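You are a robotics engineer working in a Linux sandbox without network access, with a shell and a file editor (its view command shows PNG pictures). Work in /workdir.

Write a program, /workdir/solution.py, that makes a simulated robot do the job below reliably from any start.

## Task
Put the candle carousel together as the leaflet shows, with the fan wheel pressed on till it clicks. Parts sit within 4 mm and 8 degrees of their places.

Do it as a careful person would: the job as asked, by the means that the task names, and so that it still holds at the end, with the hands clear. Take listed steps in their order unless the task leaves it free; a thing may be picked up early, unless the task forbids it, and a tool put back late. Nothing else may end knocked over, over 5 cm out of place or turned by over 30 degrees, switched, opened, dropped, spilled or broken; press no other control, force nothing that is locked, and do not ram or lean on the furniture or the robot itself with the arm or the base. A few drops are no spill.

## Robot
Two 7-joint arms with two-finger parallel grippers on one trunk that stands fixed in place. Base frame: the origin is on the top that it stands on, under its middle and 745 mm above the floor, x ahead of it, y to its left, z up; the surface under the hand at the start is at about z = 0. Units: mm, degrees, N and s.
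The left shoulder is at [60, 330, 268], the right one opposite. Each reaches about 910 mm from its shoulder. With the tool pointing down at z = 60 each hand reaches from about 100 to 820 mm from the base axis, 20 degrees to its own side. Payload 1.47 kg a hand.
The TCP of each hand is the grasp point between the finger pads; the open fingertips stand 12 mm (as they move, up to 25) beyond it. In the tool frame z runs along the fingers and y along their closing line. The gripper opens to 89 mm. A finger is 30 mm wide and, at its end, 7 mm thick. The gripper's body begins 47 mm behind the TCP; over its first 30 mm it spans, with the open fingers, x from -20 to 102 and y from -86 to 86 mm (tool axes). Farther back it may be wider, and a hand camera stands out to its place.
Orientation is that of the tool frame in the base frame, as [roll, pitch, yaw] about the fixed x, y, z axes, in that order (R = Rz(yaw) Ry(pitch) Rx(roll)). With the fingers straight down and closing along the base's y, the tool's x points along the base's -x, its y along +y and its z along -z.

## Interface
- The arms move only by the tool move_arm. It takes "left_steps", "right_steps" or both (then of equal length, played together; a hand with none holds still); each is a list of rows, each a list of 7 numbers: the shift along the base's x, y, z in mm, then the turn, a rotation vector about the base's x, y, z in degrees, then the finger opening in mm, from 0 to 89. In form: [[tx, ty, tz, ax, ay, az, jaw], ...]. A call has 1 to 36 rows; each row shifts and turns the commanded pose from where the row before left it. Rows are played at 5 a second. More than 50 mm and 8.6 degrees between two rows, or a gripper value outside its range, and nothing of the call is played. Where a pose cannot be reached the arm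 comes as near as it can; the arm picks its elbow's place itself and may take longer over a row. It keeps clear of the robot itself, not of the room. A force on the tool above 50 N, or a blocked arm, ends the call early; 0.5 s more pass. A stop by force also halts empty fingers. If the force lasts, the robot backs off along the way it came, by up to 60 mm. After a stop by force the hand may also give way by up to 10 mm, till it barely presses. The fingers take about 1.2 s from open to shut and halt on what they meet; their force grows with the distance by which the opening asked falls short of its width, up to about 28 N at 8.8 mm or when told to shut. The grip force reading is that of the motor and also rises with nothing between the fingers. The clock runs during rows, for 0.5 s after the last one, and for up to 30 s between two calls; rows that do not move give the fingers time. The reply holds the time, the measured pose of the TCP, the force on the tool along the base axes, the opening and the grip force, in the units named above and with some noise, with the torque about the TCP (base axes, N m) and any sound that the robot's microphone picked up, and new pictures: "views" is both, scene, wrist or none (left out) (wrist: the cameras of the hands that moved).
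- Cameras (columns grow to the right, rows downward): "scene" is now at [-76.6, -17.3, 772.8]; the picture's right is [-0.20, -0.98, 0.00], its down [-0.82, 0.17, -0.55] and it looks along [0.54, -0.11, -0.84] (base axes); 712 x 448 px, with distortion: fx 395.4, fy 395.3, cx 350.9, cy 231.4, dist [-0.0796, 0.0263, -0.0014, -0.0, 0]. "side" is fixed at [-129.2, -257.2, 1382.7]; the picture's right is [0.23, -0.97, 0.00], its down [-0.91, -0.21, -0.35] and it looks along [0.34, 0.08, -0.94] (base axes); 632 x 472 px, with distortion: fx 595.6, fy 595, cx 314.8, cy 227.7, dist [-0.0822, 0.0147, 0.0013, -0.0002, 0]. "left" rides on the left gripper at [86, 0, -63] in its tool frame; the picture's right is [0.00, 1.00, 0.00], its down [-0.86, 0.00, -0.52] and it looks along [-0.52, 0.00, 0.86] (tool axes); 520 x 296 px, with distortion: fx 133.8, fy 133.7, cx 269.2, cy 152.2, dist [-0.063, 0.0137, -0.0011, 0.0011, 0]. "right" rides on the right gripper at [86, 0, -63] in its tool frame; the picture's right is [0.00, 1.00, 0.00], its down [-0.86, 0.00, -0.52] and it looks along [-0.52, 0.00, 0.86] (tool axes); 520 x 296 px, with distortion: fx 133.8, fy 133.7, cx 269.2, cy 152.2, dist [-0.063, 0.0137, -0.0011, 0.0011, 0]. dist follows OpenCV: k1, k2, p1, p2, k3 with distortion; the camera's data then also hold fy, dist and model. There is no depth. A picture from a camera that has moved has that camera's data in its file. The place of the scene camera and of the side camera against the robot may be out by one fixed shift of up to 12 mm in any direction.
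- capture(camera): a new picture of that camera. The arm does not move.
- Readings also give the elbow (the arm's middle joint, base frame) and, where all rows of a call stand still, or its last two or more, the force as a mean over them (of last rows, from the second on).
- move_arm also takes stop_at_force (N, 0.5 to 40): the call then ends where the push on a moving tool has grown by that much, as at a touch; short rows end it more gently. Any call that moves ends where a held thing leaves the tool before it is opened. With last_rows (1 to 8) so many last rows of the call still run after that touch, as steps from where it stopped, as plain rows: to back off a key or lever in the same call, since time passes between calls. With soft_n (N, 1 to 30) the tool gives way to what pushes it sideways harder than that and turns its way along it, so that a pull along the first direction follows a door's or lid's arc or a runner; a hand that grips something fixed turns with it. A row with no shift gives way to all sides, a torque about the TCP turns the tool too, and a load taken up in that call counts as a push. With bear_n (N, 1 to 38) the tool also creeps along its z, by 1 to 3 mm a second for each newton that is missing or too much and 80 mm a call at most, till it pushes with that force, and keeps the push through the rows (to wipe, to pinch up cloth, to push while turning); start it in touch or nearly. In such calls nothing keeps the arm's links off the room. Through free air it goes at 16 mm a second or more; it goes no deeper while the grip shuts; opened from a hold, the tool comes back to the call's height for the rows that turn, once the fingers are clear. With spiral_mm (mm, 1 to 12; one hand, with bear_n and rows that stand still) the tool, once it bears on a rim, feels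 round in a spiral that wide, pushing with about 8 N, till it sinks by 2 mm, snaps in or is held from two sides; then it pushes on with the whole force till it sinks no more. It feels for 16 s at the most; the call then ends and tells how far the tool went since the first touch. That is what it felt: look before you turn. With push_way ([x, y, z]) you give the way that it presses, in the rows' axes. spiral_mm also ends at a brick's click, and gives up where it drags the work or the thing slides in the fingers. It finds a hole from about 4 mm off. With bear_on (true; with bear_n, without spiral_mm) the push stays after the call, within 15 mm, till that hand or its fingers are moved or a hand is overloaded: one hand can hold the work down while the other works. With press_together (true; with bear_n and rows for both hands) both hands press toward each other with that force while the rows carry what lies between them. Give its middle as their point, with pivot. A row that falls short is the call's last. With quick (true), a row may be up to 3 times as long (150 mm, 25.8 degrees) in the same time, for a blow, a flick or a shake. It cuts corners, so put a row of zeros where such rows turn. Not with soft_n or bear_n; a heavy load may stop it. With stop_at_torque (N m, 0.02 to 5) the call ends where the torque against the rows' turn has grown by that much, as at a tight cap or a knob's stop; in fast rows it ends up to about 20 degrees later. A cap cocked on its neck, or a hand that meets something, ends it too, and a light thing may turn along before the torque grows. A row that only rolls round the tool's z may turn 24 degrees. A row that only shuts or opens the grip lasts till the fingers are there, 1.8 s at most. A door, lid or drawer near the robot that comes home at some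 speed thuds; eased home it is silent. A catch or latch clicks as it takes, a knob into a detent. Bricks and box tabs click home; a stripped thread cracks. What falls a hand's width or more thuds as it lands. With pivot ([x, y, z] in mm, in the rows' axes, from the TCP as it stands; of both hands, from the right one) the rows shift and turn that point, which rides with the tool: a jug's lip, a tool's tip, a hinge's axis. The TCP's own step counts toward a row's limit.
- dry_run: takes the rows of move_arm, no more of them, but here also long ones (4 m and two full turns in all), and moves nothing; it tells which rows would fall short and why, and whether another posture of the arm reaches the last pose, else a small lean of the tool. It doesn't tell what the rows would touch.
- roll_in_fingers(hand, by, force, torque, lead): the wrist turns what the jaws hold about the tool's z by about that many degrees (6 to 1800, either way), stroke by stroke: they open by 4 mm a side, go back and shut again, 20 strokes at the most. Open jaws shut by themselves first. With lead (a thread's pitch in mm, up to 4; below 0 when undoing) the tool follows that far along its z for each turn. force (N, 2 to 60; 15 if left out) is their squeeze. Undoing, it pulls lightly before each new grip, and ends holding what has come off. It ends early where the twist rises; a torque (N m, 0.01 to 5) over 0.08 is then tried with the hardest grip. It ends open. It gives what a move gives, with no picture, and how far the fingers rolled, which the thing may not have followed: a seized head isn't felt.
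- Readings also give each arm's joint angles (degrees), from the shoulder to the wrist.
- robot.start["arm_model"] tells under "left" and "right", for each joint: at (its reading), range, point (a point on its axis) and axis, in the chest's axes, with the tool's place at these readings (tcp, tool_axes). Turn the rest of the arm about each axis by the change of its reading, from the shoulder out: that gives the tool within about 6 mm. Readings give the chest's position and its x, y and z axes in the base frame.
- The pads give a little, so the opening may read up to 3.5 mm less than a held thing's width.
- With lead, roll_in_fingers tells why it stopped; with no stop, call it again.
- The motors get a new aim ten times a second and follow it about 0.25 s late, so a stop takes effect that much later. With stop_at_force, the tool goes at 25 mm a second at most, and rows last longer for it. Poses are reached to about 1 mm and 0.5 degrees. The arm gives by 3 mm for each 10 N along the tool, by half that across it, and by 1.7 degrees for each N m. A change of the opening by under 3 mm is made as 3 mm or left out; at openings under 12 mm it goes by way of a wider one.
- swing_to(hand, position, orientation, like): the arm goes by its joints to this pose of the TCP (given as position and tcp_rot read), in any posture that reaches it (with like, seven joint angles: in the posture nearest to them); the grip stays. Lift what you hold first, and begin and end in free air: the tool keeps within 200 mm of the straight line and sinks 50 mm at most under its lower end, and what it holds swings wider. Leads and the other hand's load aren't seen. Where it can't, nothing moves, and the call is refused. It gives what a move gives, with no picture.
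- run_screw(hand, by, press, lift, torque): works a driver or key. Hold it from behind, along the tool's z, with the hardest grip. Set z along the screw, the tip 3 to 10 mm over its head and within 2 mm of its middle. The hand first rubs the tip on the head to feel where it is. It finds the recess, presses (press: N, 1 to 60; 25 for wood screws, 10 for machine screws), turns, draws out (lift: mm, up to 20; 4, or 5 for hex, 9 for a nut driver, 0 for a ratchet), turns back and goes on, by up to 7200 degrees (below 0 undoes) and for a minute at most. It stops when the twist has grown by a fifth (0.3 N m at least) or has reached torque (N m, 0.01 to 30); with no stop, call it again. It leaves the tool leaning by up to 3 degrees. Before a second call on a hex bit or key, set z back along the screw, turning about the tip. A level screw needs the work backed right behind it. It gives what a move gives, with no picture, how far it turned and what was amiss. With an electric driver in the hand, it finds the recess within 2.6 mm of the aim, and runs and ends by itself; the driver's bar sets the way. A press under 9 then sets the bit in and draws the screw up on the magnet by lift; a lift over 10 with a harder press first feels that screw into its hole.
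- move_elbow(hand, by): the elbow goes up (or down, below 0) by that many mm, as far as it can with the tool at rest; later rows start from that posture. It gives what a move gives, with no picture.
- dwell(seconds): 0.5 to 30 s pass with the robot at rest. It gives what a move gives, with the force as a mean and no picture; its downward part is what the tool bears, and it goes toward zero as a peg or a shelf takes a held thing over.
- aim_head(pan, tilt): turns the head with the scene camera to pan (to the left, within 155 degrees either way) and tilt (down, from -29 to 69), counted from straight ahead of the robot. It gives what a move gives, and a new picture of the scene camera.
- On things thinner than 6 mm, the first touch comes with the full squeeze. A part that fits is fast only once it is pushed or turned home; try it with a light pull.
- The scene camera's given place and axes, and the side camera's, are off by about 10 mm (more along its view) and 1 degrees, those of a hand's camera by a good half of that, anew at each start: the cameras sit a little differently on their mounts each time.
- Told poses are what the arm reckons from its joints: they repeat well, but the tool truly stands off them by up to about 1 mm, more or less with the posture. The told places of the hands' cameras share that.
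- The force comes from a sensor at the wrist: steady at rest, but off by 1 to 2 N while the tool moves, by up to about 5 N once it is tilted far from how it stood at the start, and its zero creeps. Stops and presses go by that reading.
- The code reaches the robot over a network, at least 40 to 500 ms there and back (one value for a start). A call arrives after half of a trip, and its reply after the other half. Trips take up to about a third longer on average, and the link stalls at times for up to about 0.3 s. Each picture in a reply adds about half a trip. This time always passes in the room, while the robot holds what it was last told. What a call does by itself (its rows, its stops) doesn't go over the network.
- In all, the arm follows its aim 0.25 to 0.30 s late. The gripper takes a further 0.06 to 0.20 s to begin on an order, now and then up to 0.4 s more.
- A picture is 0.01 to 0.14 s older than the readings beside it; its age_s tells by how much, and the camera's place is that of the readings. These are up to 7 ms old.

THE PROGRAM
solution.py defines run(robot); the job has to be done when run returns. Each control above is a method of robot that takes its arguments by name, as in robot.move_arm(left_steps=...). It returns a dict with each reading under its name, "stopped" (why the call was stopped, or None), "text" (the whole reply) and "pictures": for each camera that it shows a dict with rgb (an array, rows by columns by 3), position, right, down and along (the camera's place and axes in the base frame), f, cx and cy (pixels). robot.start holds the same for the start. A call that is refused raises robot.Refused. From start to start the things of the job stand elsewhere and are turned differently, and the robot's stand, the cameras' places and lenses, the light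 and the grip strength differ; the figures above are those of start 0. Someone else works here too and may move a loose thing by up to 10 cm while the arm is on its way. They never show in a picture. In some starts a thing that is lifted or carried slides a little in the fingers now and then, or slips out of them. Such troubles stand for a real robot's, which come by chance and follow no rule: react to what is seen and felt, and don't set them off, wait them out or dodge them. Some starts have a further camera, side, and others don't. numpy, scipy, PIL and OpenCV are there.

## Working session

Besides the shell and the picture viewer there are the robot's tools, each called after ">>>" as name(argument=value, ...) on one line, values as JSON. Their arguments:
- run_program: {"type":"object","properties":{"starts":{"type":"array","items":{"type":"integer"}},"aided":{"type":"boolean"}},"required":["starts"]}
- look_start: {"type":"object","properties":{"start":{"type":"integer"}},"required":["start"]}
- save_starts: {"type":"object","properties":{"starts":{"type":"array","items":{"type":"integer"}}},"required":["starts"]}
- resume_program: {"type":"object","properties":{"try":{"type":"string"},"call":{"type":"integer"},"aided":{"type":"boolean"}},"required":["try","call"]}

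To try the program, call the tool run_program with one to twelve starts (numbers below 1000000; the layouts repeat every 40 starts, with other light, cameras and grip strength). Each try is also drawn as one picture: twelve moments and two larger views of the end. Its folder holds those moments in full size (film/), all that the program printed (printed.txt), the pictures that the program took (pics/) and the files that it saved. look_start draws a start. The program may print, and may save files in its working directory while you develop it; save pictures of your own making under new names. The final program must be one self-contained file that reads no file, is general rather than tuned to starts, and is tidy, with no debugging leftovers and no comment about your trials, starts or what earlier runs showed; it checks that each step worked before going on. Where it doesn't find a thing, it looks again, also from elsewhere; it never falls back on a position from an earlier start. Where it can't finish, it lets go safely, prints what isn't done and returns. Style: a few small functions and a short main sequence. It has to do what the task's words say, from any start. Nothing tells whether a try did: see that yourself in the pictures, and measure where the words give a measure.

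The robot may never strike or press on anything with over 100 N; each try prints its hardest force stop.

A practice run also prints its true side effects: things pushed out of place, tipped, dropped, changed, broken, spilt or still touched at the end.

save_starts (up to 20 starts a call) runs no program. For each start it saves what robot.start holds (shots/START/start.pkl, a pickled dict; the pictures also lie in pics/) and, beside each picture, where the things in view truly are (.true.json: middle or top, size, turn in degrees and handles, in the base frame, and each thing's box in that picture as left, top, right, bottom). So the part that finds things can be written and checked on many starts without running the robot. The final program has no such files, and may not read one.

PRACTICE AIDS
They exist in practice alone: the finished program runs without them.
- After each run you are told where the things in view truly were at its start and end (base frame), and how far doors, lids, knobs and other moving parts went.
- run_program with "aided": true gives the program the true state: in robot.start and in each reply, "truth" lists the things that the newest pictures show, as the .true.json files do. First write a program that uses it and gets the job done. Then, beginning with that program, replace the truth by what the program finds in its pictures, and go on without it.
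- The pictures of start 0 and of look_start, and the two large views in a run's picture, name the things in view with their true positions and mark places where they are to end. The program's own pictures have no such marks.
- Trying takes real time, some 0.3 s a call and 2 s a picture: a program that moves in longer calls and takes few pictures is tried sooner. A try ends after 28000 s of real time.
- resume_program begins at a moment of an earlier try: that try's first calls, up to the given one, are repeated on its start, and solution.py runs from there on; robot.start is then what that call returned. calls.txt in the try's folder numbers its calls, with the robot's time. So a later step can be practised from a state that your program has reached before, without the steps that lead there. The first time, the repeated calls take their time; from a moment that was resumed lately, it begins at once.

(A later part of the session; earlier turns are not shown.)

```bash
cd /workdir; cat src/p7*.py; cat src/x_dev.py; cat tr.sh tv.sh; cat rv.py
```

```text
# ---------------------------------------------------------------- handling

def take(cell, arm, part, choice):
    """Shut the fingers on a part, after a last look at it."""
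    grip, tool, planned = choice.grip, choice.frame @ choice.grip.tool, part.pose
    travel(cell, arm, backed(tool, grip.standoff), choice.joints)
    arm.set_jaw(grip.width + TAKING)
    pictures, slack = [arm.picture()], (4, 4, .3, .3, .3, 3)
    if arm.other.held:
        pictures, slack = pictures + [arm.other.picture()], (4, 4, 4, 6, 6, 6)
        measure_held(cell, arm.other, pictures)
    where, score = fit(part.shape, part.pose, cell.views(pictures, part), (5, 4, 3, 2, 2, 1.5), slack)
    if score < .2 or length(step_between(planned, where) * [1, 1, 1, .6, .6, .6]) > 10:
        raise Trouble(f'the {part.kind} is not where it was')
    tool = where @ inverse(planned) @ tool
    arm.approach(backed(tool, grip.standoff - 22))
    arm.glide(tool, pace=3, stop_at_force=5)
    if apart(arm.tool, tool) < 3.5:
        arm.set_jaw(0)
    if arm.jaw or not -5 < arm.width - grip.width < 5:
        width = arm.width
        arm.set_jaw(grip.width + TAKING)
        arm.glide(backed(tool, grip.standoff), pace=10)
        raise Trouble(f'the fingers missed the {part.kind}: they stood at {width:.0f} mm')
    arm.grip = grip._replace(width=max(arm.width, grip.width - 1.5))
    arm.hold(part, tool @ inverse(grip.tool))


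def let_go(arm):
    """Open the fingers and draw them off the part."""
    arm.held = None
    arm.set_jaw(arm.grip.width + LEAVING + 1)
    arm.glide(backed(arm.aim, arm.grip.standoff), pace=10)


def way_into_the_open(part, room):
    """Shifts along the table that take a part away from the things around it, the best first."""
    shifts = np.concatenate([ring(distance, 0, range(0, 360, 15))[:, :3, 3] for distance in (40, 80, 120, 160)])
    points = CHANCE.choice(part.points(), 150) + 3 * UP
    paths = points + np.linspace(0, shifts, 17)[:, :, None]
    gaps = room.gap(paths[..., None, :])
    gains = gaps[-1].mean(1) - gaps[0].mean(1) - 150 * (gaps < 2.5).mean(2).max(0) - length(shifts) / 20
    return shifts[np.argsort(-gains)[:min(6, (gains > -8).sum())]]


def drag(cell, part):
    """Draw a part that lies hemmed in into the open, with the shut fingertips resting on it."""
    arm = cell.nearer_arm(part.middle())
    room, points, spot = cell.room(arm, part), part.points(), part.pose @ PINCHES[part.kind][0][0]
    if angle(part.pose[:3, 2], UP) < 20 or room.gap(points) > 20:
        return
    height = points[length(points[:, :2] - spot[:2, 3]) < 12, 2].max()
    tools = pose((*spot[:2, 3], height + tip_reach(0))) @ pointing_down(range(0, 360, 15))
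    joints, strain = arm.reach(tools)
    park(cell, arm.other)
    for shift in way_into_the_open(part, room):
        gaps = np.min([room.hand_gap(shifted(tools, part_way), 0) for part_way in np.linspace(0, shift, 9)], 0)
        free = (gaps > 1) & np.isfinite(arm.follow(shifted(tools, shift), joints, 10)[1])
        best = visit(cell, arm, raised(tools, 25), joints, np.where(free, strain / 20 - gaps.clip(0, 8), np.inf))
        if best is not None:
            arm.set_jaw(0)
            if arm.glide(raised(tools[best], -6), pace=1.5, stop_at_force=2):
                arm.glide(shifted(arm.aim, shift), pace=5, bear_n=4)
                part.pose = shifted(part.pose, (arm.tool - tools[best])[:3, 3] * (1, 1, 0))
            arm.glide(raised(arm.aim, 40), pace=10)
            return


def pick_up(cell, part, step):
    try:
        choice, arm = plan_pick(cell, part, step)
        park(cell, arm.other)
        take(cell, arm, part, choice)
    except Trouble:
        drag(cell, part)
        raise
    if arm.glide(raised(arm.aim, LIFT), pace=4, stop_at_force=12):
        let_go(arm)
        raise Trouble(f'the {part.kind} is stuck')


def random_frames(arm, tilts, low, high, count=3000):
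    """Poses of a held part with the tool in a box, tilted toward the other arm's side."""
    bearing, tilt, yaw = CHANCE.uniform((-130, tilts[0], 0), (-50, tilts[1], 360), (count, 3)).T
    tools = pose(CHANCE.uniform(low, high, (count, 3))) @ turn('z', arm.sign * bearing) @ turn('y', -tilt) @ pointing_down(yaw)
    return tools @ inverse(arm.grip.tool)


def meetings(cell, giver, choice):
    """Places for the hands to meet, off the carousel: the giver's poses and postures, their costs, and the taker's choices."""
    taker, part = giver.other, giver.held
    frames = random_frames(giver, (10, 95), (170, cell.middle() - 330, 170), (480, cell.middle() + 330, 340))
    turns = choice.frame[CHANCE.choice(len(choice.frame), len(frames))]
    gives, takes = frames @ giver.grip.tool, frames @ turns @ choice.grip.tool
    near = (1 - length(frames[:, :2, 3] - cell.part('base').pose[:2, 3]) / 220).clip(0)
    shared = 2 * near + frames[:, 2, 3] / 200 + taker.sign * takes[:, 1, 2]
    leans = (angle(gives[:, :3, 2], -UP) / 45) ** 2 + (angle(takes[:, :3, 2], -UP) / 45) ** 2
    best = np.argsort(shared + leans)[:250]
    best = best[np.argsort(shared[best] + leans[best] + (giver.reach(gives[best])[1] + taker.reach(takes[best])[1]) / 20)[:36]]
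    giving, postures = Station(giver, cell.room(giver), frames[best], LEAVING, LIFT).rate(giver.grip)
    taking, joints = Station(taker, cell.room(taker), (frames @ turns)[best], TAKING, LIFT).rate(choice.grip)
    crowded = cell.room(giver).gap(placed(frames[best], part.shape.skin[::5])) < 30
    choices = [choice._replace(frame=frame, joints=posture) for frame, posture in zip((frames @ turns)[best], joints)]
    return gives[best], postures, shared[best] + giving + taking + 9 * crowded, choices


def hand_over(cell, giver, step):
    """Pass the part to the other hand, which takes it so that it can be seated. If it cannot, the part is laid down."""
    taker, part = giver.other, giver.held
    choice = Relay(cell, taker, step).best(giver.grip)
    if choice.grip is None:
        put_down(cell, giver)
        raise Trouble(f'the other hand cannot take the {part.kind}')
    park(cell, taker)
    tools, postures, costs, choices = meetings(cell, giver, choice)
    meeting = visit(cell, giver, tools, postures, costs)
    if meeting is None:
        raise Trouble('there is no place for the hands to meet')
    take(cell, taker, part, choices[meeting])
    let_go(giver)
    park(cell, giver)


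def put_down(cell, arm):
    """Lay the held part on its side on a free spot of the table, or lower it where it is if there is none."""
    shape, room = arm.held.shape, cell.room(arm)
    frames = random_frames(arm, (-45, 45), (130, cell.low[1] + 170, 0), (500, cell.high[1] - 170, 0))
    frames[:, 2, 3] += 2 - placed(frames, shape.corners[::3])[..., 2].min(1)
    middles = placed(frames, shape.middle[None])[:, 0]
    dislike = middles[:, 2] / 10 - 3 * abs(frames[:, 2, 1]) + (shape.radius + 60 - room.tree.query(middles)[0]).clip(0) / 10
    costs, joints = Station(arm, room, frames, LEAVING, LIFT, lambda tools: dislike).rate(arm.grip)
    attempt(park, cell, arm.other)
    visit(cell, arm, raised(frames @ arm.grip.tool, LIFT), joints, costs)
    arm.glide(raised(arm.aim, -lowest(arm, arm.aim) - 5), pace=2.5, stop_at_force=4)
    let_go(arm)


# ---------------------------------------------------------------- seating

def pecks(tool):
    """Offsets at which to feel for a hole, the likeliest first. The hand's camera is least sure along its own view."""
    grid = np.array([(1.8 * (i + j % 2 / 2), 1.5 * j, 0) for i in range(-4, 5) for j in range(-2, 3)])
    across = tool[:3, 1]
    return placed(turn('z', np.degrees(np.arctan2(across[0], -across[1]))), grid[np.argsort(length(grid * (1, 1.7, 0)))])


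def hover(cell, arm, step):
    """Bring the held part over a free seat and measure both. Returns the seat and the arms that see it, or None if the grip will not do."""
    for _ in range(4):
        choice = seat_station(cell, arm, step, arm.held).best(arm.grip)
        if choice.cost > 9:
            return None
        seated = choice.frame @ arm.grip.tool
        go(cell, arm, raised(seated, step.depth + HOVER), choice.joints)
        arms = watchers(cell, arm, raised(choice.frame, step.depth)[:3, 3], seated)
        seat = sight(cell, arms, step, choice.frame)
        if length(step_between(raised(seat, step.depth + HOVER), arm.held.pose)) < 8:
            return seat, arms
    raise Trouble(f'the {step.kind} does not come to rest over its seat')


def sight(cell, arms, step, seat):
    """Measure the first arm's part against its seat. Returns the seat."""
    pictures, parent = [arm.picture() for arm in arms], cell.part(step.parent)
    seat = inverse(parent.pose) @ seat
    track(cell, step.parent, pictures)
    seat = parent.pose @ seat
    for picture in pictures:
        register(cell, picture, parent, raised(seat, step.depth)[:3, 3])
    measure_held(cell, arms[0], pictures)
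    return seat


def lower(arm, seat, depth):
    """Lower the held part till it rests; once it is in, give way to the hole. Returns its height over the seat."""
    part = arm.held
    arm.glide(raised(arm.aim, seat[2, 3] - 3 - part.pose[2, 3]), pace=1, stop_at_force=3)
    height = part.pose[2, 3] - seat[2, 3]
    if height > depth + 1.5:  # It has met the rim early, so it sits lower in the fingers than was thought.
        arm.hold(part, raised(part.pose, depth - height))
    elif 1.5 < height < depth - 1:
        arm.play(np.zeros((12, 6)), bear_n=5, soft_n=1.5, push_way=[0, 0, -1])
    return part.pose[2, 3] - seat[2, 3]


def insert(cell, arms, step, seat):
    """Feel the held part into its seat, with a new look whenever some pecks have failed."""
    arm = arms[0]
    for count in (1, 7, 23):
        clearance = HOVER - 6
        for offset in pecks(arm.tool)[:count]:
            arm.approach(shifted(seat, offset + (step.depth + clearance) * UP) @ arm.grip.tool)
            height, clearance = lower(arm, seat, step.depth), 4
            if height < min(step.depth / 2 - 1, 4):
                return
            arm.glide(raised(arm.aim, step.depth + clearance - height), pace=10)
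        arm.glide(raised(seat, step.depth + HOVER) @ arm.grip.tool)
        seat = sight(cell, arms, step, seat)
    raise Trouble(f'the {step.kind} does not go in')


def is_seated(cell, part, step):
    """Count a part as built if it sits in one of its seats."""
    middle = pose(part.shape.middle)
    for seat in free_seats(cell, step):
        errors = step_between(seat @ symmetries(step.kind) @ middle, part.pose @ middle)
        if ((length(errors[:, :3]) < 3.5) & (length(errors[:, 3:5]) < 6) & (abs(errors[:, 5]) < 8)).any():
            cell.loose.remove(part)
            cell.built.append(Thing(part.kind, seat))
            return True
    return False


def confirm(cell, arms, step, part):
    """Look at a part that was just let go. If it is not clearly seated, it is the next to get a closer look."""
    pictures = [arm.picture() for arm in arms]
    track(cell, step.parent, pictures)
    cell.loose.remove(part)
    views = cell.views(pictures)
    seen = levelled(examine(part.kind, part.pose, views), views)
    cell.loose.insert(0, seen)
    if not (len(arms) > 1 and seen.sure > .4 and is_seated(cell, seen, step)):
        cell.loose[0] = part


def mount(cell, step):
    """One go at putting a part into its place, from wherever the last go has left things."""
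    if not cell.holder():
        part = locate(cell, step.kind)
        if is_seated(cell, part, step):
            return
        pick_up(cell, part, step)
    for _ in range(3):
        arm, part = cell.holder(), cell.holder().held
        if ready := hover(cell, arm, step):
            seat, arms = ready
            insert(cell, arms, step, seat)
            let_go(arm)
            return confirm(cell, arms, step, part)
        hand_over(cell, arm, step)
    raise Trouble(f'no hand can seat the {step.kind}')


def press_wheel(cell):
    """Press on the hub with shut fingers until the wheel clicks."""
    arm = cell.nearer_arm(cell.part('wheel').middle())
    on_hub = pointing_down(-90 * arm.sign) @ pose((0, 0, -tip_reach(0)))
    go(cell, arm, shifted(on_hub, cell.part('wheel').pose[:3, 3] + 40 * UP))
    arm.set_jaw(0)
    track(cell, 'wheel', [arm.picture()])
    hub = shifted(on_hub, cell.part('wheel').pose[:3, 3])
    arm.approach(raised(hub, 8))
    arm.rest()
    zero, clicks = arm.force, arm.clicks
    arm.glide(raised(hub, -5), pace=1.5, stop_at_force=4)
    for _ in range(30):
        if arm.clicks > clicks or (arm.force - zero)[2] > 38:
            break
        drift = .6 * step_between(arm.tool, hub)[:2]
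        arm.play([[*drift, -1.5, 0, 0, 0], np.zeros(6), np.zeros(6)])
    arm.glide(raised(hub, 15), pace=3)
    arm.glide(raised(hub, 50))
    if arm.clicks == clicks:
        raise Trouble('the wheel did not click')


# ---------------------------------------------------------------- the job

def assemble(cell, step):
    """Do one step of the leaflet. A part that keeps giving trouble is put down and taken anew."""
    troubles = 0
    for _ in range(2 * len(step.seats) + 16):
        if not free_seats(cell, step):
            return step.kind != 'wheel' or any(attempt(press_wheel, cell) for _ in range(3))
        worked = attempt(mount, cell, step)
        for arm in cell.arms:
            arm.setbacks = [] if worked else arm.setbacks + [arm.goal]
        troubles = troubles + 1 if cell.holder() else 0
        if troubles > 2:
            attempt(put_down, cell, cell.holder())
    return False


def run(robot):
    cell = Cell(robot)
    steps = list(STEPS)
    if attempt(survey, cell):
        while steps and assemble(cell, steps[0]):
            steps.pop(0)
    if cell.holder():
        attempt(put_down, cell, cell.holder())
    for arm in cell.arms:
        attempt(park, cell, arm)
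    print('Not done: ' + ', '.join(step.kind for step in steps) if steps else 'The carousel is complete.')


# ======== development only
import pickle, time, traceback, os
np.set_printoptions(suppress=True,precision=1,linewidth=200)
def ypr(T): return np.r_[T[:3,3],Rotation.from_matrix(T[:3,:3]).as_euler('xyz',degrees=True)]
class Dev: calls=0; pics=0; depth=0; log=None; data=None; t0=time.time(); cell=None; cpu={}
def note(*a):
    Dev.log.write('%4d %4.0f %s%s\n'%(Dev.calls,time.time()-Dev.t0,'  '*Dev.depth,' '.join(map(str,a)))); Dev.log.flush()
def dump(*rec): pickle.dump(rec,Dev.data); Dev.data.flush()
def snap(cell):
    T=lambda L:[(t.kind,t.pose.copy(),t.sure) for t in L]
    return dict(fixed=T(cell.fixed),built=T(cell.built),loose=T(cell.loose),table=cell.table,low=cell.low.copy(),high=cell.high.copy(),
      extra={k:v for k,v in vars(cell).items() if isinstance(v,(bool,int,float))},
      arms=[dict(mount_error=a.mount_error,table_colour=a.table_colour,jaw=a.jaw,tool=a.tool,joints=a.joints,width=a.width,clicks=a.clicks,grip=a.grip and tuple(a.grip),held=cell.loose.index(a.held) if a.held in cell.loose else None) for a in cell.arms])
def restore(cell,s,live=False):
    for k in('fixed','built','loose'): setattr(cell,k,[Thing(*t) for t in s[k]])
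    cell.table=s['table']; cell.set_walls(*s['high'][:2],s['low'][1]); vars(cell).update(s['extra'])
    for a,d in zip(cell.arms,s['arms']):
        vars(a).update({k:v for k,v in d.items() if not(live and k in('tool','joints','width'))}); a.grip=d['grip'] and Grip(*d['grip']); a.held=None if d['held'] is None else cell.loose[d['held']]
class Proxy:
    def __init__(s,r): s.r=r; s.start=r.start; s.Refused=r.Refused
    def __getattr__(s,n):
        def f(**k):
            try: rep=getattr(s.r,n)(**k)
            except s.r.Refused as e: Dev.calls+=1; note('REFUSED',n,e); raise
            Dev.calls+=1; Dev.last=rep
            if time.time()-Dev.t0>CAP: raise RuntimeError('out of time')
            if rep['stopped'] and not(k.get('stop_at_force') and 'left' not in rep['stopped'][5:]): note('stopped:',n,rep['stopped'][:150])
            for l in rep['text'].split('\n'):
                if 'heard' in l: note(l)
            return rep
        return f
def show(v):
    if isinstance(v,Thing): return '%s%s s%.2f'%(v.kind,ypr(v.pose),v.sure)
    if isinstance(v,Arm): return v.side[0].upper()
    if isinstance(v,Step): return v.kind
    if isinstance(v,Choice): g=v.grip; return 'cost %.1f w%.0f tip%s z%s lean %.0f'%(v.cost,g.width,placed(g.tool,np.array([[0,0,tip_reach(g.width)]]))[0],g.tool[:3,2],angle((v.frame@g.tool)[:3,2],-UP))
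    if isinstance(v,np.ndarray) and v.shape==(4,4): return str(ypr(v))
    if isinstance(v,(float,np.floating)): return '%.2f'%v
    if isinstance(v,(str,bool)): return str(v)
    if isinstance(v,(list,tuple)) and len(v)<30: return ' '.join(filter(None,map(show,v[-3:] if len(v)>5 and isinstance(v[0],Thing) and v[0].kind=='robot' else v)))
    return ''
def traced(name,state=False,quiet=False):
    g=globals(); f=g[name]
    def w(*a,**k):
        if state: dump('state',name,Dev.calls,Dev.pics,snap(Dev.cell))
        t=time.process_time(); args=show(a)
        if not quiet: note(name,args); Dev.depth+=1
        try: r=f(*a,**k)
        except Trouble as e: note('!!',name,e); raise
        finally: Dev.depth-=not quiet; Dev.cpu[name]=Dev.cpu.get(name,0)+time.process_time()-t
        if quiet==1 or (not quiet and show(r)): note(name+' '+args if quiet else '','->',show(r))
        return r
    g[name]=w
_pic=Arm.picture
def picture(a):
    p=_pic(a); d=dict(Dev.last['pictures'][a.side]); rgb=d.pop('rgb'); Dev.pics+=1; p.n=Dev.pics
    dump('pic',Dev.pics,Dev.calls,a.side,d,cv2.imencode('.png',np.asarray(rgb,np.uint8))[1],snap(Dev.cell),Dev.last.get('truth')); note('picture',Dev.pics,show(a),ypr(a.tool),versus()); return p
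def versus():
    a=Dev.cell.holder()
    if not a or not Dev.last.get('truth'): return ''
    mid=placed(a.held.pose,np.array([[-12*(a.held.kind=='crown'),0,0]])+a.held.shape.middle)[0]
    ts=sorted([t for t in Dev.last['truth'] if a.held.kind in t['name']],key=lambda t:length(t['centre']-mid))
    return 'TRUTH %s tilt %d/%.0f'%((ts[0]['centre']-mid)@a.tool[:3,:3],ts[0]['tilt'],angle(a.held.pose[:3,2],UP)) if ts and a.held.kind!='crown' and length(ts[0]['centre']-mid)<40 else ''
Arm.picture=picture
_fit=fit
def fit(shape,where,views,*a,**k):
    r=_fit(shape,where,views,*a,**k); import sys; who=sys._getframe(1).f_code.co_name
    if who in('take','register','calibrate'): note('fit',who,step_between(where@pose(shape.middle),r[0]@pose(shape.middle)),'%.2f'%r[1])
    return r
_hold=Arm.hold
def hold(a,part,where): s=step_between(part.pose@pose(part.shape.middle),where@pose(part.shape.middle)); _hold(a,part,where); note('hold',show(a),'w%.1f'%a.width,(s.reshape(2,3)@a.tool[:3,:3]).ravel(),versus())
Arm.hold=hold
_read=Arm.read
def read(a,reply,aim=np.eye(4)):
    r=_read(a,reply,aim)
    if aim[2,3] and not reply['stopped'] and apart(aim,a.tool)>4: note('SHORT',show(a),step_between(aim,a.tool),a.joints,repr(reply['text'][:260]) if 'bear' not in reply['text'] else '')
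    return r
Arm.read=read
_rb=Router.roundabout
def roundabout(s,e,n): t=time.process_time(); r=_rb(s,e,n); note('roundabout',show(s.arm),len(e),len(n),r and len(r[1]),'%.1fs'%(time.process_time()-t)); return r
Router.roundabout=roundabout
_mc=move_carousel
def move_carousel(cell,ref,m): note('carousel by',ref.kind,step_between(ref.pose,m)[[0,1,5]]); _mc(cell,ref,m)
_Cell=Cell
class Cell(_Cell):
    def __init__(s,r): super().__init__(r); Dev.cell=s
_run=run
RESUME=None; CAP=2400
def run(robot):
    Dev.log=open('trace.txt','w'); Dev.data=open('data.pkl','wb'); Dev.t0=time.time()
    for n in('mount','pick_up','hand_over','put_down','hover','press_wheel'): traced(n,True)
    for n in('survey','calibrate','locate','look_closer','take','insert','confirm','find_parts','drag'): traced(n)
    for n in('find_furniture','plan_pick','lower','measure_held','is_seated','find','levelled','watchers'): traced(n,quiet=1)
    for n in('travel','close_ups','track','examine'): traced(n,quiet=2)
    if RESUME:
        f=open(RESUME[0],'rb')
        while not((r:=pickle.load(f))[0]=='state' and r[2]==RESUME[1]): pass
        globals()['survey']=lambda cell: restore(cell,r[4],True); Dev.calls=RESUME[1]
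    try: _run(Proxy(robot))
    except Exception: note(traceback.format_exc()); print(traceback.format_exc()[-600:])
    note('cpu',{k:round(v) for k,v in Dev.cpu.items()}); print('calls',Dev.calls,'pics',Dev.pics,'real %.0f cpu %.0f'%(time.time()-Dev.t0,time.process_time()),'built',len(Dev.cell.built)-1)
#!/bin/bash
# compact trace
grep -vE "stopped: move_arm stopped in row [0-9]+ \((left|right) hand\): the force on the tool changed|  locate|pick_up|  take |look_closer|is_seated.*False|^ *[0-9]+ +[0-9]+ +-> |  hover|  insert|  confirm|picture [^T]*$" runs/$1/trace.txt | sed -E 's/ +/ /g; s/\[ /[/g; s/plan_pick [a-z]+\[[^]]*\] s[0-9.]+ [a-z]+/plan/; s/lower ([LR]) \[[^]]*\] [0-9.]*/lower/; s/(picture [0-9]+ [LR]) \[[^]]*\]/\1/; s/levelled .*->/seen/; s/find ([a-z ]*).*->/find \1->/; s/watchers ([LR]) [^-]*(-[0-9][^-]*)*->/watchers/; s/is_seated .*-> True/SEATED/; s/ -0\./ 0./g' | cut -c1-150
#!/bin/bash
# very compact trace from a pattern on
./tr.sh $1 | sed -n "/$2/,\$p" | grep -vE "fit register|watchers [LR] [LR]|carousel by|!! (mount|locate|close_ups|take|hand_over|hover|sight) |picture" | sed -E 's/^ ([0-9]+) [0-9]+/\1/; s/measure_held/mh/; s/TRUTH/T/' | awk '/lower->/{printf "%s ",$NF; next} /mh [LR] ->/{printf "mh%s ",$NF; next} {print}' | cut -c1-125
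# offline view of a development run
from fake import *
_src=open('/workdir/src/x_dev.py').read(); exec(_src[_src.index('def snap'):_src.index('class Proxy')])
class Run:
    def __init__(s,name):
        s.name=name; s.n=int(name.split('start')[1]); s.pics={}; s.states=[]; f=open(f'/workdir/runs/{name}/data.pkl','rb')
        try:
            while 1:
                r=pickle.load(f)
                if r[0]=='pic': s.pics[r[1]]=r
                else: s.states.append(r)
        except (EOFError,pickle.UnpicklingError): pass
        s.robot=Fake(s.n%40)
    def cell(s,st): c=Cell(s.robot); restore(c,st); return c
    def state(s,call,name=None): return s.cell([r for r in s.states if r[2]==call and name in(None,r[1])][0][4])
    def pic(s,k,cell=None):
        _,_,call,side,d,png,st,truth=s.pics[k]; c=s.cell(st); a=c.arms[side=='right']
        p=Picture(dict(d,rgb=cv2.imdecode(png,1)),a); p.truth=truth; p.n=k
        if cell: p.arm=cell.arms[side=='right']
        return c,p
def draw(c,p,things,size=400,pad=12,box=None,lines=True,gain=None,views=None):
    px=np.concatenate([p.project(placed(t.pose,t.shape.corners))[0] for t in things]) if box is None else np.array(box)
    lo=np.maximum(px.min(0)-pad,0).astype(int); hi=np.minimum(px.max(0)+pad,p.size).astype(int)
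    if (hi-lo).min()<5: return np.zeros((10,10,3),np.uint8)
    sc=size/(hi-lo).max(); im=p.rgb[lo[1]:hi[1],lo[0]:hi[0],::-1].astype(float); gain=gain or 235/np.percentile(im,99.5)
    im=cv2.resize((255*(im*gain/255).clip(0,1)**.8).astype(np.uint8),None,fx=sc,fy=sc,interpolation=cv2.INTER_CUBIC)
    for t in things if lines else ():
        own=[x for x in c.things()+[a.held for a in c.arms if a.held] if x.kind==t.kind and apart(x.pose,t.pose)<15]
        o=c.views([p],t if t in own or not own else own[0])[0].outline(t.shape,t.pose)
        if o is None: continue
        for uv in o[1]: cv2.circle(im,tuple(((uv-lo+.5)*sc-.5).round().astype(int).tolist()),0 if sc<4.5 else 1,(255,255,0),-1)
    im=im[::-1,::-1].copy(); cv2.putText(im,str(p.n),(3,14),0,.5,(255,255,255)); return im
def tile(ims,cols,out='/workdir/v/m.png'):
    h=max(i.shape[0] for i in ims);w=max(i.shape[1] for i in ims)
    rows=-(-len(ims)//cols);M=np.zeros((rows*h,cols*w,3),np.uint8)
    for k,i in enumerate(ims): M[k//cols*h:k//cols*h+i.shape[0],k%cols*w:k%cols*w+i.shape[1]]=i
    cv2.imwrite(out,M)
def plan_view(c,extra=(),scale=.55,arms=True):
    im=np.full((int(900*scale),int(1500*scale),3),255,np.uint8)
    def px(P): return np.c_[(750-P[:,1])*scale,(800-P[:,0])*scale].astype(int)
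    def dots(P,col):
        q=px(P); ok=(q>=0).all(1)&(q[:,0]<im.shape[1])&(q[:,1]<im.shape[0]); im[q[ok,1],q[ok,0]]=col
    cv2.rectangle(im,tuple(px(c.high[None])[0].tolist()),tuple(px(c.low[None])[0].tolist()),(0,0,0))
    for t in c.fixed: dots(t.points(),(170,170,170))
    for t in c.built: dots(t.points(),(0,150,0))
    for t in c.loose: dots(t.points(),(0,0,255))
    for a in c.arms if arms else (): dots(a.body(),(255,100,0))
    for P in extra: dots(P,(255,0,255))
    return im
```

```bash
cd /workdir; ./tv.sh 026_start10 "mount vane" | grep -vE "REFUSED" | head -150
```

```text
557 mount vane
563 seen vane[299.7 -450.5 17.2 0. 0. 89.9] s0.94
563 plan -> cost 6.2 w10 tip[22. 0. 12.5] z[0. 0. -1.] lean 0 R
566 fit take [0.1 0.4 0. 0. 0. 0.1] 0.71
569 hold R w9.9 [-0.4 0.1 0. 0. 0. 0.1] T [-0.1 0.1 1.3] tilt 0/0
578 hold R w9.9 [-0.5 0.6 0. 0. 0.1 0. ] T [0.9 0.5 1.3] tilt 0/0
mh-> 0.96 584 seen vane[328.2 -70.5 169.3 0. 0. -150.3] s0.54
584 SEATED
584 mount vane
593 seen vane[385.4 -435.4 12.4 -77.3 -4.1 -7.2] s0.78
593 !! plan_pick there is no room to grip the vane
593 drag vane[385.4 -435.4 12.4 -77.3 -4.1 -7.2] s0.78
598 SHORT R [-1.9 0.1 -13.3 0. 0. 0. ] [-10.3 25.6 0.1 117.6 0.4 37.1 -10.8] 'clock: 1225.1\nleft_position: [270.1, 367.7, 39
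599 mount vane
608 seen vane[609.2 -398.8 4.4 -77.5 -3.8 101.9] s0.77
608 plan -> cost 3.6 w12 tip[26. 3.7 16. ] z[0. 1. 0.] lean 13 R
613 fit take [-0.1 1.4 0. 0. 0. 0. ] 0.61
616 hold R w13.3 [-1.4 0.2 0. 0. 0. 0. ] 
617 hand_over R vane
617 put_down R
624 mount vane
625 SHORT R [0.9 0.1 -71.2 0. 0. 0. ] [71. 14.7 7.5 108.7 -1.2 59.9 -24.9] 'clock: 1286.3\nleft_position: [270.1, 367.7, 399.
631 seen vane[344. -450.8 17.5 0. 0. 89.8] s0.91
631 plan -> cost 5.8 w10 tip[22. 0. 12.5] z[0. 0. -1.] lean 0 R
635 fit take [0.2 0.5 0. 0. 0. 0.1] 0.76
638 hold R w9.9 [-0.5 0.2 0. 0. 0. 0.1] T [-0.3 0.3 1.5] tilt 1/0
647 hold R w9.9 [-0.7 0.1 0.2 0. 0. 0. ] T [0.5 0.5 0.8] tilt 0/0
mh-> 650 hold R w9.9 [0. 0.1 14.1 0. 0. 0. ] T [0.7 0.3 -13.1] tilt 1/0
10.00 mh-> 10.00 10.62 10.00 10.10 10.32 9.94 9.80 mh-> 10.15 10.14 9.89 10.14 10.03 9.86 9.69 10.62 9.83 10.00 10.46 10.60 9
750 mount vane
mh-> 761 hold R w9.9 [0. 0. 1.6 0. 0. 0. ] T [1.2 0.2 -14. ] tilt 0/0
10.00 765 hold R w9.9 [-5.7 0.4 -8.6 0. -14.9 0. ] T [6.7 0.2 -6.4] tilt 0/15
mh-> 767 hold R w9.9 [-0.6 0. 2.2 0. 0. 0. ] T [7.5 0.2 -8.1] tilt 15/0
10.00 9.48 11.10 9.98 9.68 9.38 10.38 789 hold R w9.9 [-1.5 0.7 0.4 0. 0.7 0. ] T [8. 0.4 -8.3] tilt 15/1
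mh-> 10.01 9.10 10.13 9.43 9.42 8.13 808 SHORT R [-1.2 0.2 -4. 0.1 0.4 0.1] [35.7 -7.2 -4.5 123.5 12.4 70.6 -123.1] 'clock: 1
9.32 7.56 9.48 9.38 7.41 828 SHORT R [0.5 0.7 -15.9 0.7 0.4 0. ] [35.1 -5.7 -4. 125. 12.2 67.8 -123.4] 'clock: 1595.8\nleft_p
-7.74 832 seen vane[356.1 -78.4 178.4 -29.6 11.8 -27.5] s0.58
832 mount vane
839 seen vane[355.6 -78.5 179. -35.4 8.6 -30.3] s0.55
839 plan -> cost 6.3 w10 tip[11.5 0. 14.3] z[-0.2 0. -1. ] lean 30 R
843 fit take [1. 2.2 0. 0. 0. 3.9] 0.42
846 drag vane[355.6 -78.5 179. -35.4 8.6 -30.3] s0.55
851 SHORT R [-0.3 0.1 -22.6 0. 0. 0. ] [31.8 -6.9 -4.9 129.5 0.6 57.5 -17.5] 'clock: 1650.5\nleft_position: [270.3, 366.7, 40
852 mount vane
862 seen vane[258.5 -425.9 3.9 -77.6 -3.7 141. ] s0.93
862 plan -> cost 6.0 w2 tip[85. -2.6 14.5] z[0. 0.9 0.5] lean 43 R
867 fit take [-0.1 0.2 0. 0. 0. 0.2] 0.52
870 hold R w1.6 [0. 0.2 0.1 0. 0.1 0.1] 
871 hand_over R vane
886 SHORT L [7. 5. 3.5 0.3 0.1 1.3] [56.5 14.9 23. 112.3 -68.5 44.3 -19.6] 'clock: 1704.7\nleft_position: [280.3, -241.7, 220
887 SHORT L [6. 4.6 2. 0.3 0.1 1.3] [56.6 15. 23.1 112.3 -68.6 44.3 -19.3] 'clock: 1705.6\nleft_position: [279.3, -242.1, 219
887 !! travel the left hand was held up: it fell short
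887 mount vane
887 hand_over R vane
894 SHORT L [20.5 35.4 47.3 0. 0.1 0.2] [73. 25.3 4. 108.3 -114.8 47.9 18.4] 'clock: 1722.0\nleft_position: [331.4, -297.1, 2
894 !! travel the left hand was held up: it fell short
894 mount vane
894 hand_over R vane
903 hold R w1.6 [-1.9 -2.5 11.7 0.1 -7.6 0.6] 
mh-> 903 fit take [1.2 1.9 -1.5 0.8 0.1 1.6] 0.44
903 put_down R
912 mount vane
921 seen vane[306.9 -494.9 4.7 -76.7 -3.7 164.4] s0.73
921 plan -> cost 7.3 w2 tip[79.6 -1.8 15. ] z[0.2 0.9 0.5] lean 34 R
927 fit take [-0.3 0.8 0. 0. 0. 0.1] 0.42
930 hold R w1.6 [-0.6 0.4 0.8 11.8 0.1 -2.2] T [0.9 0.2 0.3] tilt 85/89
931 hand_over R vane
948 SHORT L [8.6 4.2 5.2 0.7 0. 1.8] [57.6 12.6 19.3 123.9 -134. 39.7 61. ] 'clock: 1828.0\nleft_position: [272.0, -258.6, 22
951 hold R w1.6 [0.3 0.4 3.2 0. -3.1 0.2] T [0.6 0.9 0.5] tilt 72/74
mh-> 951 fit take [0. 0.1 0.3 0.7 0.9 -1. ] 0.45
954 hold L w9.9 [0.5 0.1 0.5 0.2 0.5 1.4] T [0.1 0.2 1.5] tilt 72/74
968 hold L w9.9 [-0.9 0.1 0.1 0. 0.1 0.1] T [0.6 0.4 1. ] tilt 1/0
mh-> 1.11 971 heard: thud
974 seen vane[244.7 -8.3 188.6 -175.5 0.1 -26.8] s-0.66
974 mount vane
982 find vane vane-> vane[391.5 -75.5 174.4 31.1 36.8 -66.6] s0.26
989 find vane vane-> vane[387.3 -436.2 12.4 -80.9 -5. -6.9] s0.73
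989 seen vane[387.3 -436.2 12.4 -80.9 -5. -6.9] s0.73
993 seen vane[387.3 -436.1 13.6 -80. -4.4 -7.4] s0.75
993 !! plan_pick there is no room to grip the vane
993 drag vane[387.3 -436.1 13.6 -80. -4.4 -7.4] s0.75
998 SHORT R [-1. 0.1 -14. 0. 0.2 0. ] [-10.3 25.9 0.1 117.3 0.2 36.8 -10.6] 'clock: 1939.7\nleft_position: [270.3, 367.1, 400
999 mount vane
1010 1555 seen vane[140.8 194.4 3. -74.4 -4. -77.7] s0.69
1010 1562 plan -> cost 7.8 w2 tip[79.6 -1.8 15. ] z[0.2 0.9 0.5] lean 47 L
1010 1563 roundabout L 9 5 None 0.6s
1010 1563 !! travel no free way for the left hand
1010 1563 drag vane[140.8 194.4 3. -74.4 -4. -77.7] s0.69
1010 1563 mount vane
1016 1574 find vane vane-> vane[357.5 -79.3 179.5 -33.7 12.8 -28.2] s0.72
1016 1574 seen vane[357.5 -79.3 179.5 -33.7 12.8 -28.2] s0.72
1022 1580 seen vane[371.1 -67.2 205.9 148.2 12.6 -28.4] s0.74
1022 1585 plan -> cost 8.6 w2 tip[85. -2.6 14.5] z[0. 0.9 0.5] lean 80 L
1029 1596 fit take [-0.4 1.2 0.1 0. 0. 1. ] 0.22
1032 1600 hold L w2.1 [-0.8 0.1 0.3 11.8 1.1 0.2] T [1. -3.8 5.6] tilt 22/157
1033 1603 hand_over L vane
1058 1632 hold L w1.6 [0.3 1. 4.1 0. 4.4 0.2] T [0.8 -5. 2.7] tilt 110/71
mh-> 1058 1632 fit take [0.2 0.1 0.2 0.2 0.8 0.7] 0.45
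1061 1635 hold R w9.9 [0.7 0.6 0.4 0.3 0.7 -1.1] T [1.5 -5. 2. ] tilt 109/71
1072 1652 hold R w9.9 [-1.6 0.2 0.4 0. 0.3 0. ] T [0.6 0.8 -5.3] tilt 179/0
mh-> 2.20 1079 1666 seen vane[345.6 -81.1 167.1 0. 0. -90.7] s0.61
1079 1666 SEATED
1079 1666 mount vane
1091 1677 find vane finial-> vane[364. 467.8 11.2 104.1 -4.1 -80. ] s0.82
1091 1677 seen vane[364. 467.8 11.2 104.1 -4.1 -80. ] s0.82
1091 1681 plan -> cost 9.2 w22 tip[-10. -3.7 11. ] z[0. -1. 0.] lean 5 L
1097 1688 fit take [-0.2 0.3 0. 0. 0. 0.2] 0.57
1102 1693 drag vane[364. 467.8 11.2 104.1 -4.1 -80. ] s0.82
1109 1701 mount vane
1118 1711 find vane finial-> vane[394.3 -434.5 14.3 -87.5 -5.5 -9.3] s0.72
1118 1711 seen vane[394.3 -434.5 14.3 -87.5 -5.5 -9.3] s0.72
1122 1716 seen vane[395.6 -435. 14.2 -87.3 -5.8 -9.3] s0.78
1122 1718 !! plan_pick there is no room to grip the vane
1122 1718 drag vane[395.6 -435. 14.2 -87.3 -5.8 -9.3] s0.78
1127 1729 SHORT R [-1.7 0. -16.7 0. 0. 0. ] [-10.5 27.6 0.3 115.1 0.2 37.5 -10.2] 'clock: 2204.2\nleft_position: [270.5, 367.
1128 1729 mount vane
1138 1738 seen vane[140.3 194.3 2.9 -77. -4.6 -77.5] s0.80
1138 1748 plan -> cost 8.4 w2 tip[89.4 -3.3 14.1] z[0.2 0.9 0.5] lean 45 L
1138 1748 roundabout L 9 5 None 0.4s
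1138 1748 !! travel no free way for the left hand
1138 1748 drag vane[140.3 194.3 2.9 -77. -4.6 -77.5] s0.80
1138 1749 mount vane
1147 1760 find vane finial-> vane[349. 464.7 9.4 -106.1 -8.1 -74.1] s0.66
1147 1760 seen vane[349. 464.7 9.4 -106.1 -8.1 -74.1] s0.66
1154 1766 seen vane[350.8 465.1 6.6 -92.2 -6.6 -78. ] s0.78
1154 1769 plan -> cost 8.0 w2 tip[79.6 -1.8 15. ] z[0.2 0.9 0.5] lean 23 L
1159 1776 fit take [-0. 0.7 0. 0. 0. 0.4] 0.59
1162 1779 hold L w1.6 [-0.8 0.1 0.4 11.9 0.1 -1.8] 
1163 1781 hand_over L vane
1173 1797 hold L w1.6 [0.6 0.6 5. 0.2 -7.4 0. ] 
mh-> 1173 1797 fit take [0.1 0. 0.1 1.4 0.1 0.2] 0.54
1173 1797 mount vane
1173 1798 hand_over L vane
1182 1810 hold L w1.6 [-0.1 0. 3. 0. -5.3 0.1] 
mh-> 1182 1810 fit take [0.3 0.4 0.3 0. 0.3 0.6] 0.46
1185 1813 hold R w9.9 [0.5 0. 0.2 0.1 0.3 0.7] 
1195 1827 hold R w9.9 [-1.1 0.3 0.1 0. 0.2 0. ] 
mh-> 0.54 1198 1834 heard: thud
1201 1838 seen vane[256.3 8.2 181. 85.8 2.4 -29.2] s-0.77
1201 1838 mount vane
1208 1847 find vane finial-> 
1216 1858 find vane vane-> vane[415. -436.1 14.1 -87.8 -5.9 -8.7] s0.76
1216 1858 seen vane[415. -436.1 14.1 -87.8 -5.9 -8.7] s0.76
1222 1864 seen vane[415.9 -436.5 14. -87.6 -6. -8.5] s0.68
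1222 1866 !! plan_pick there is no room to grip the vane
1222 1866 drag vane[415.9 -436.5 14. -87.6 -6. -8.5] s0.68
1228 1873 stopped: move_arm stopped in row 7 (right hand): the force on the tool passed its limit at 50 N (the readings are f
1229 1874 mount vane
1240 1883 seen vane[140.4 193.7 3.4 -77.5 -4.1 -77.6] s0.75
1240 1891 plan -> cost 9.1 w2 tip[89.4 -3.3 14.1] z[0.2 0.9 0.5] lean 45 L
```

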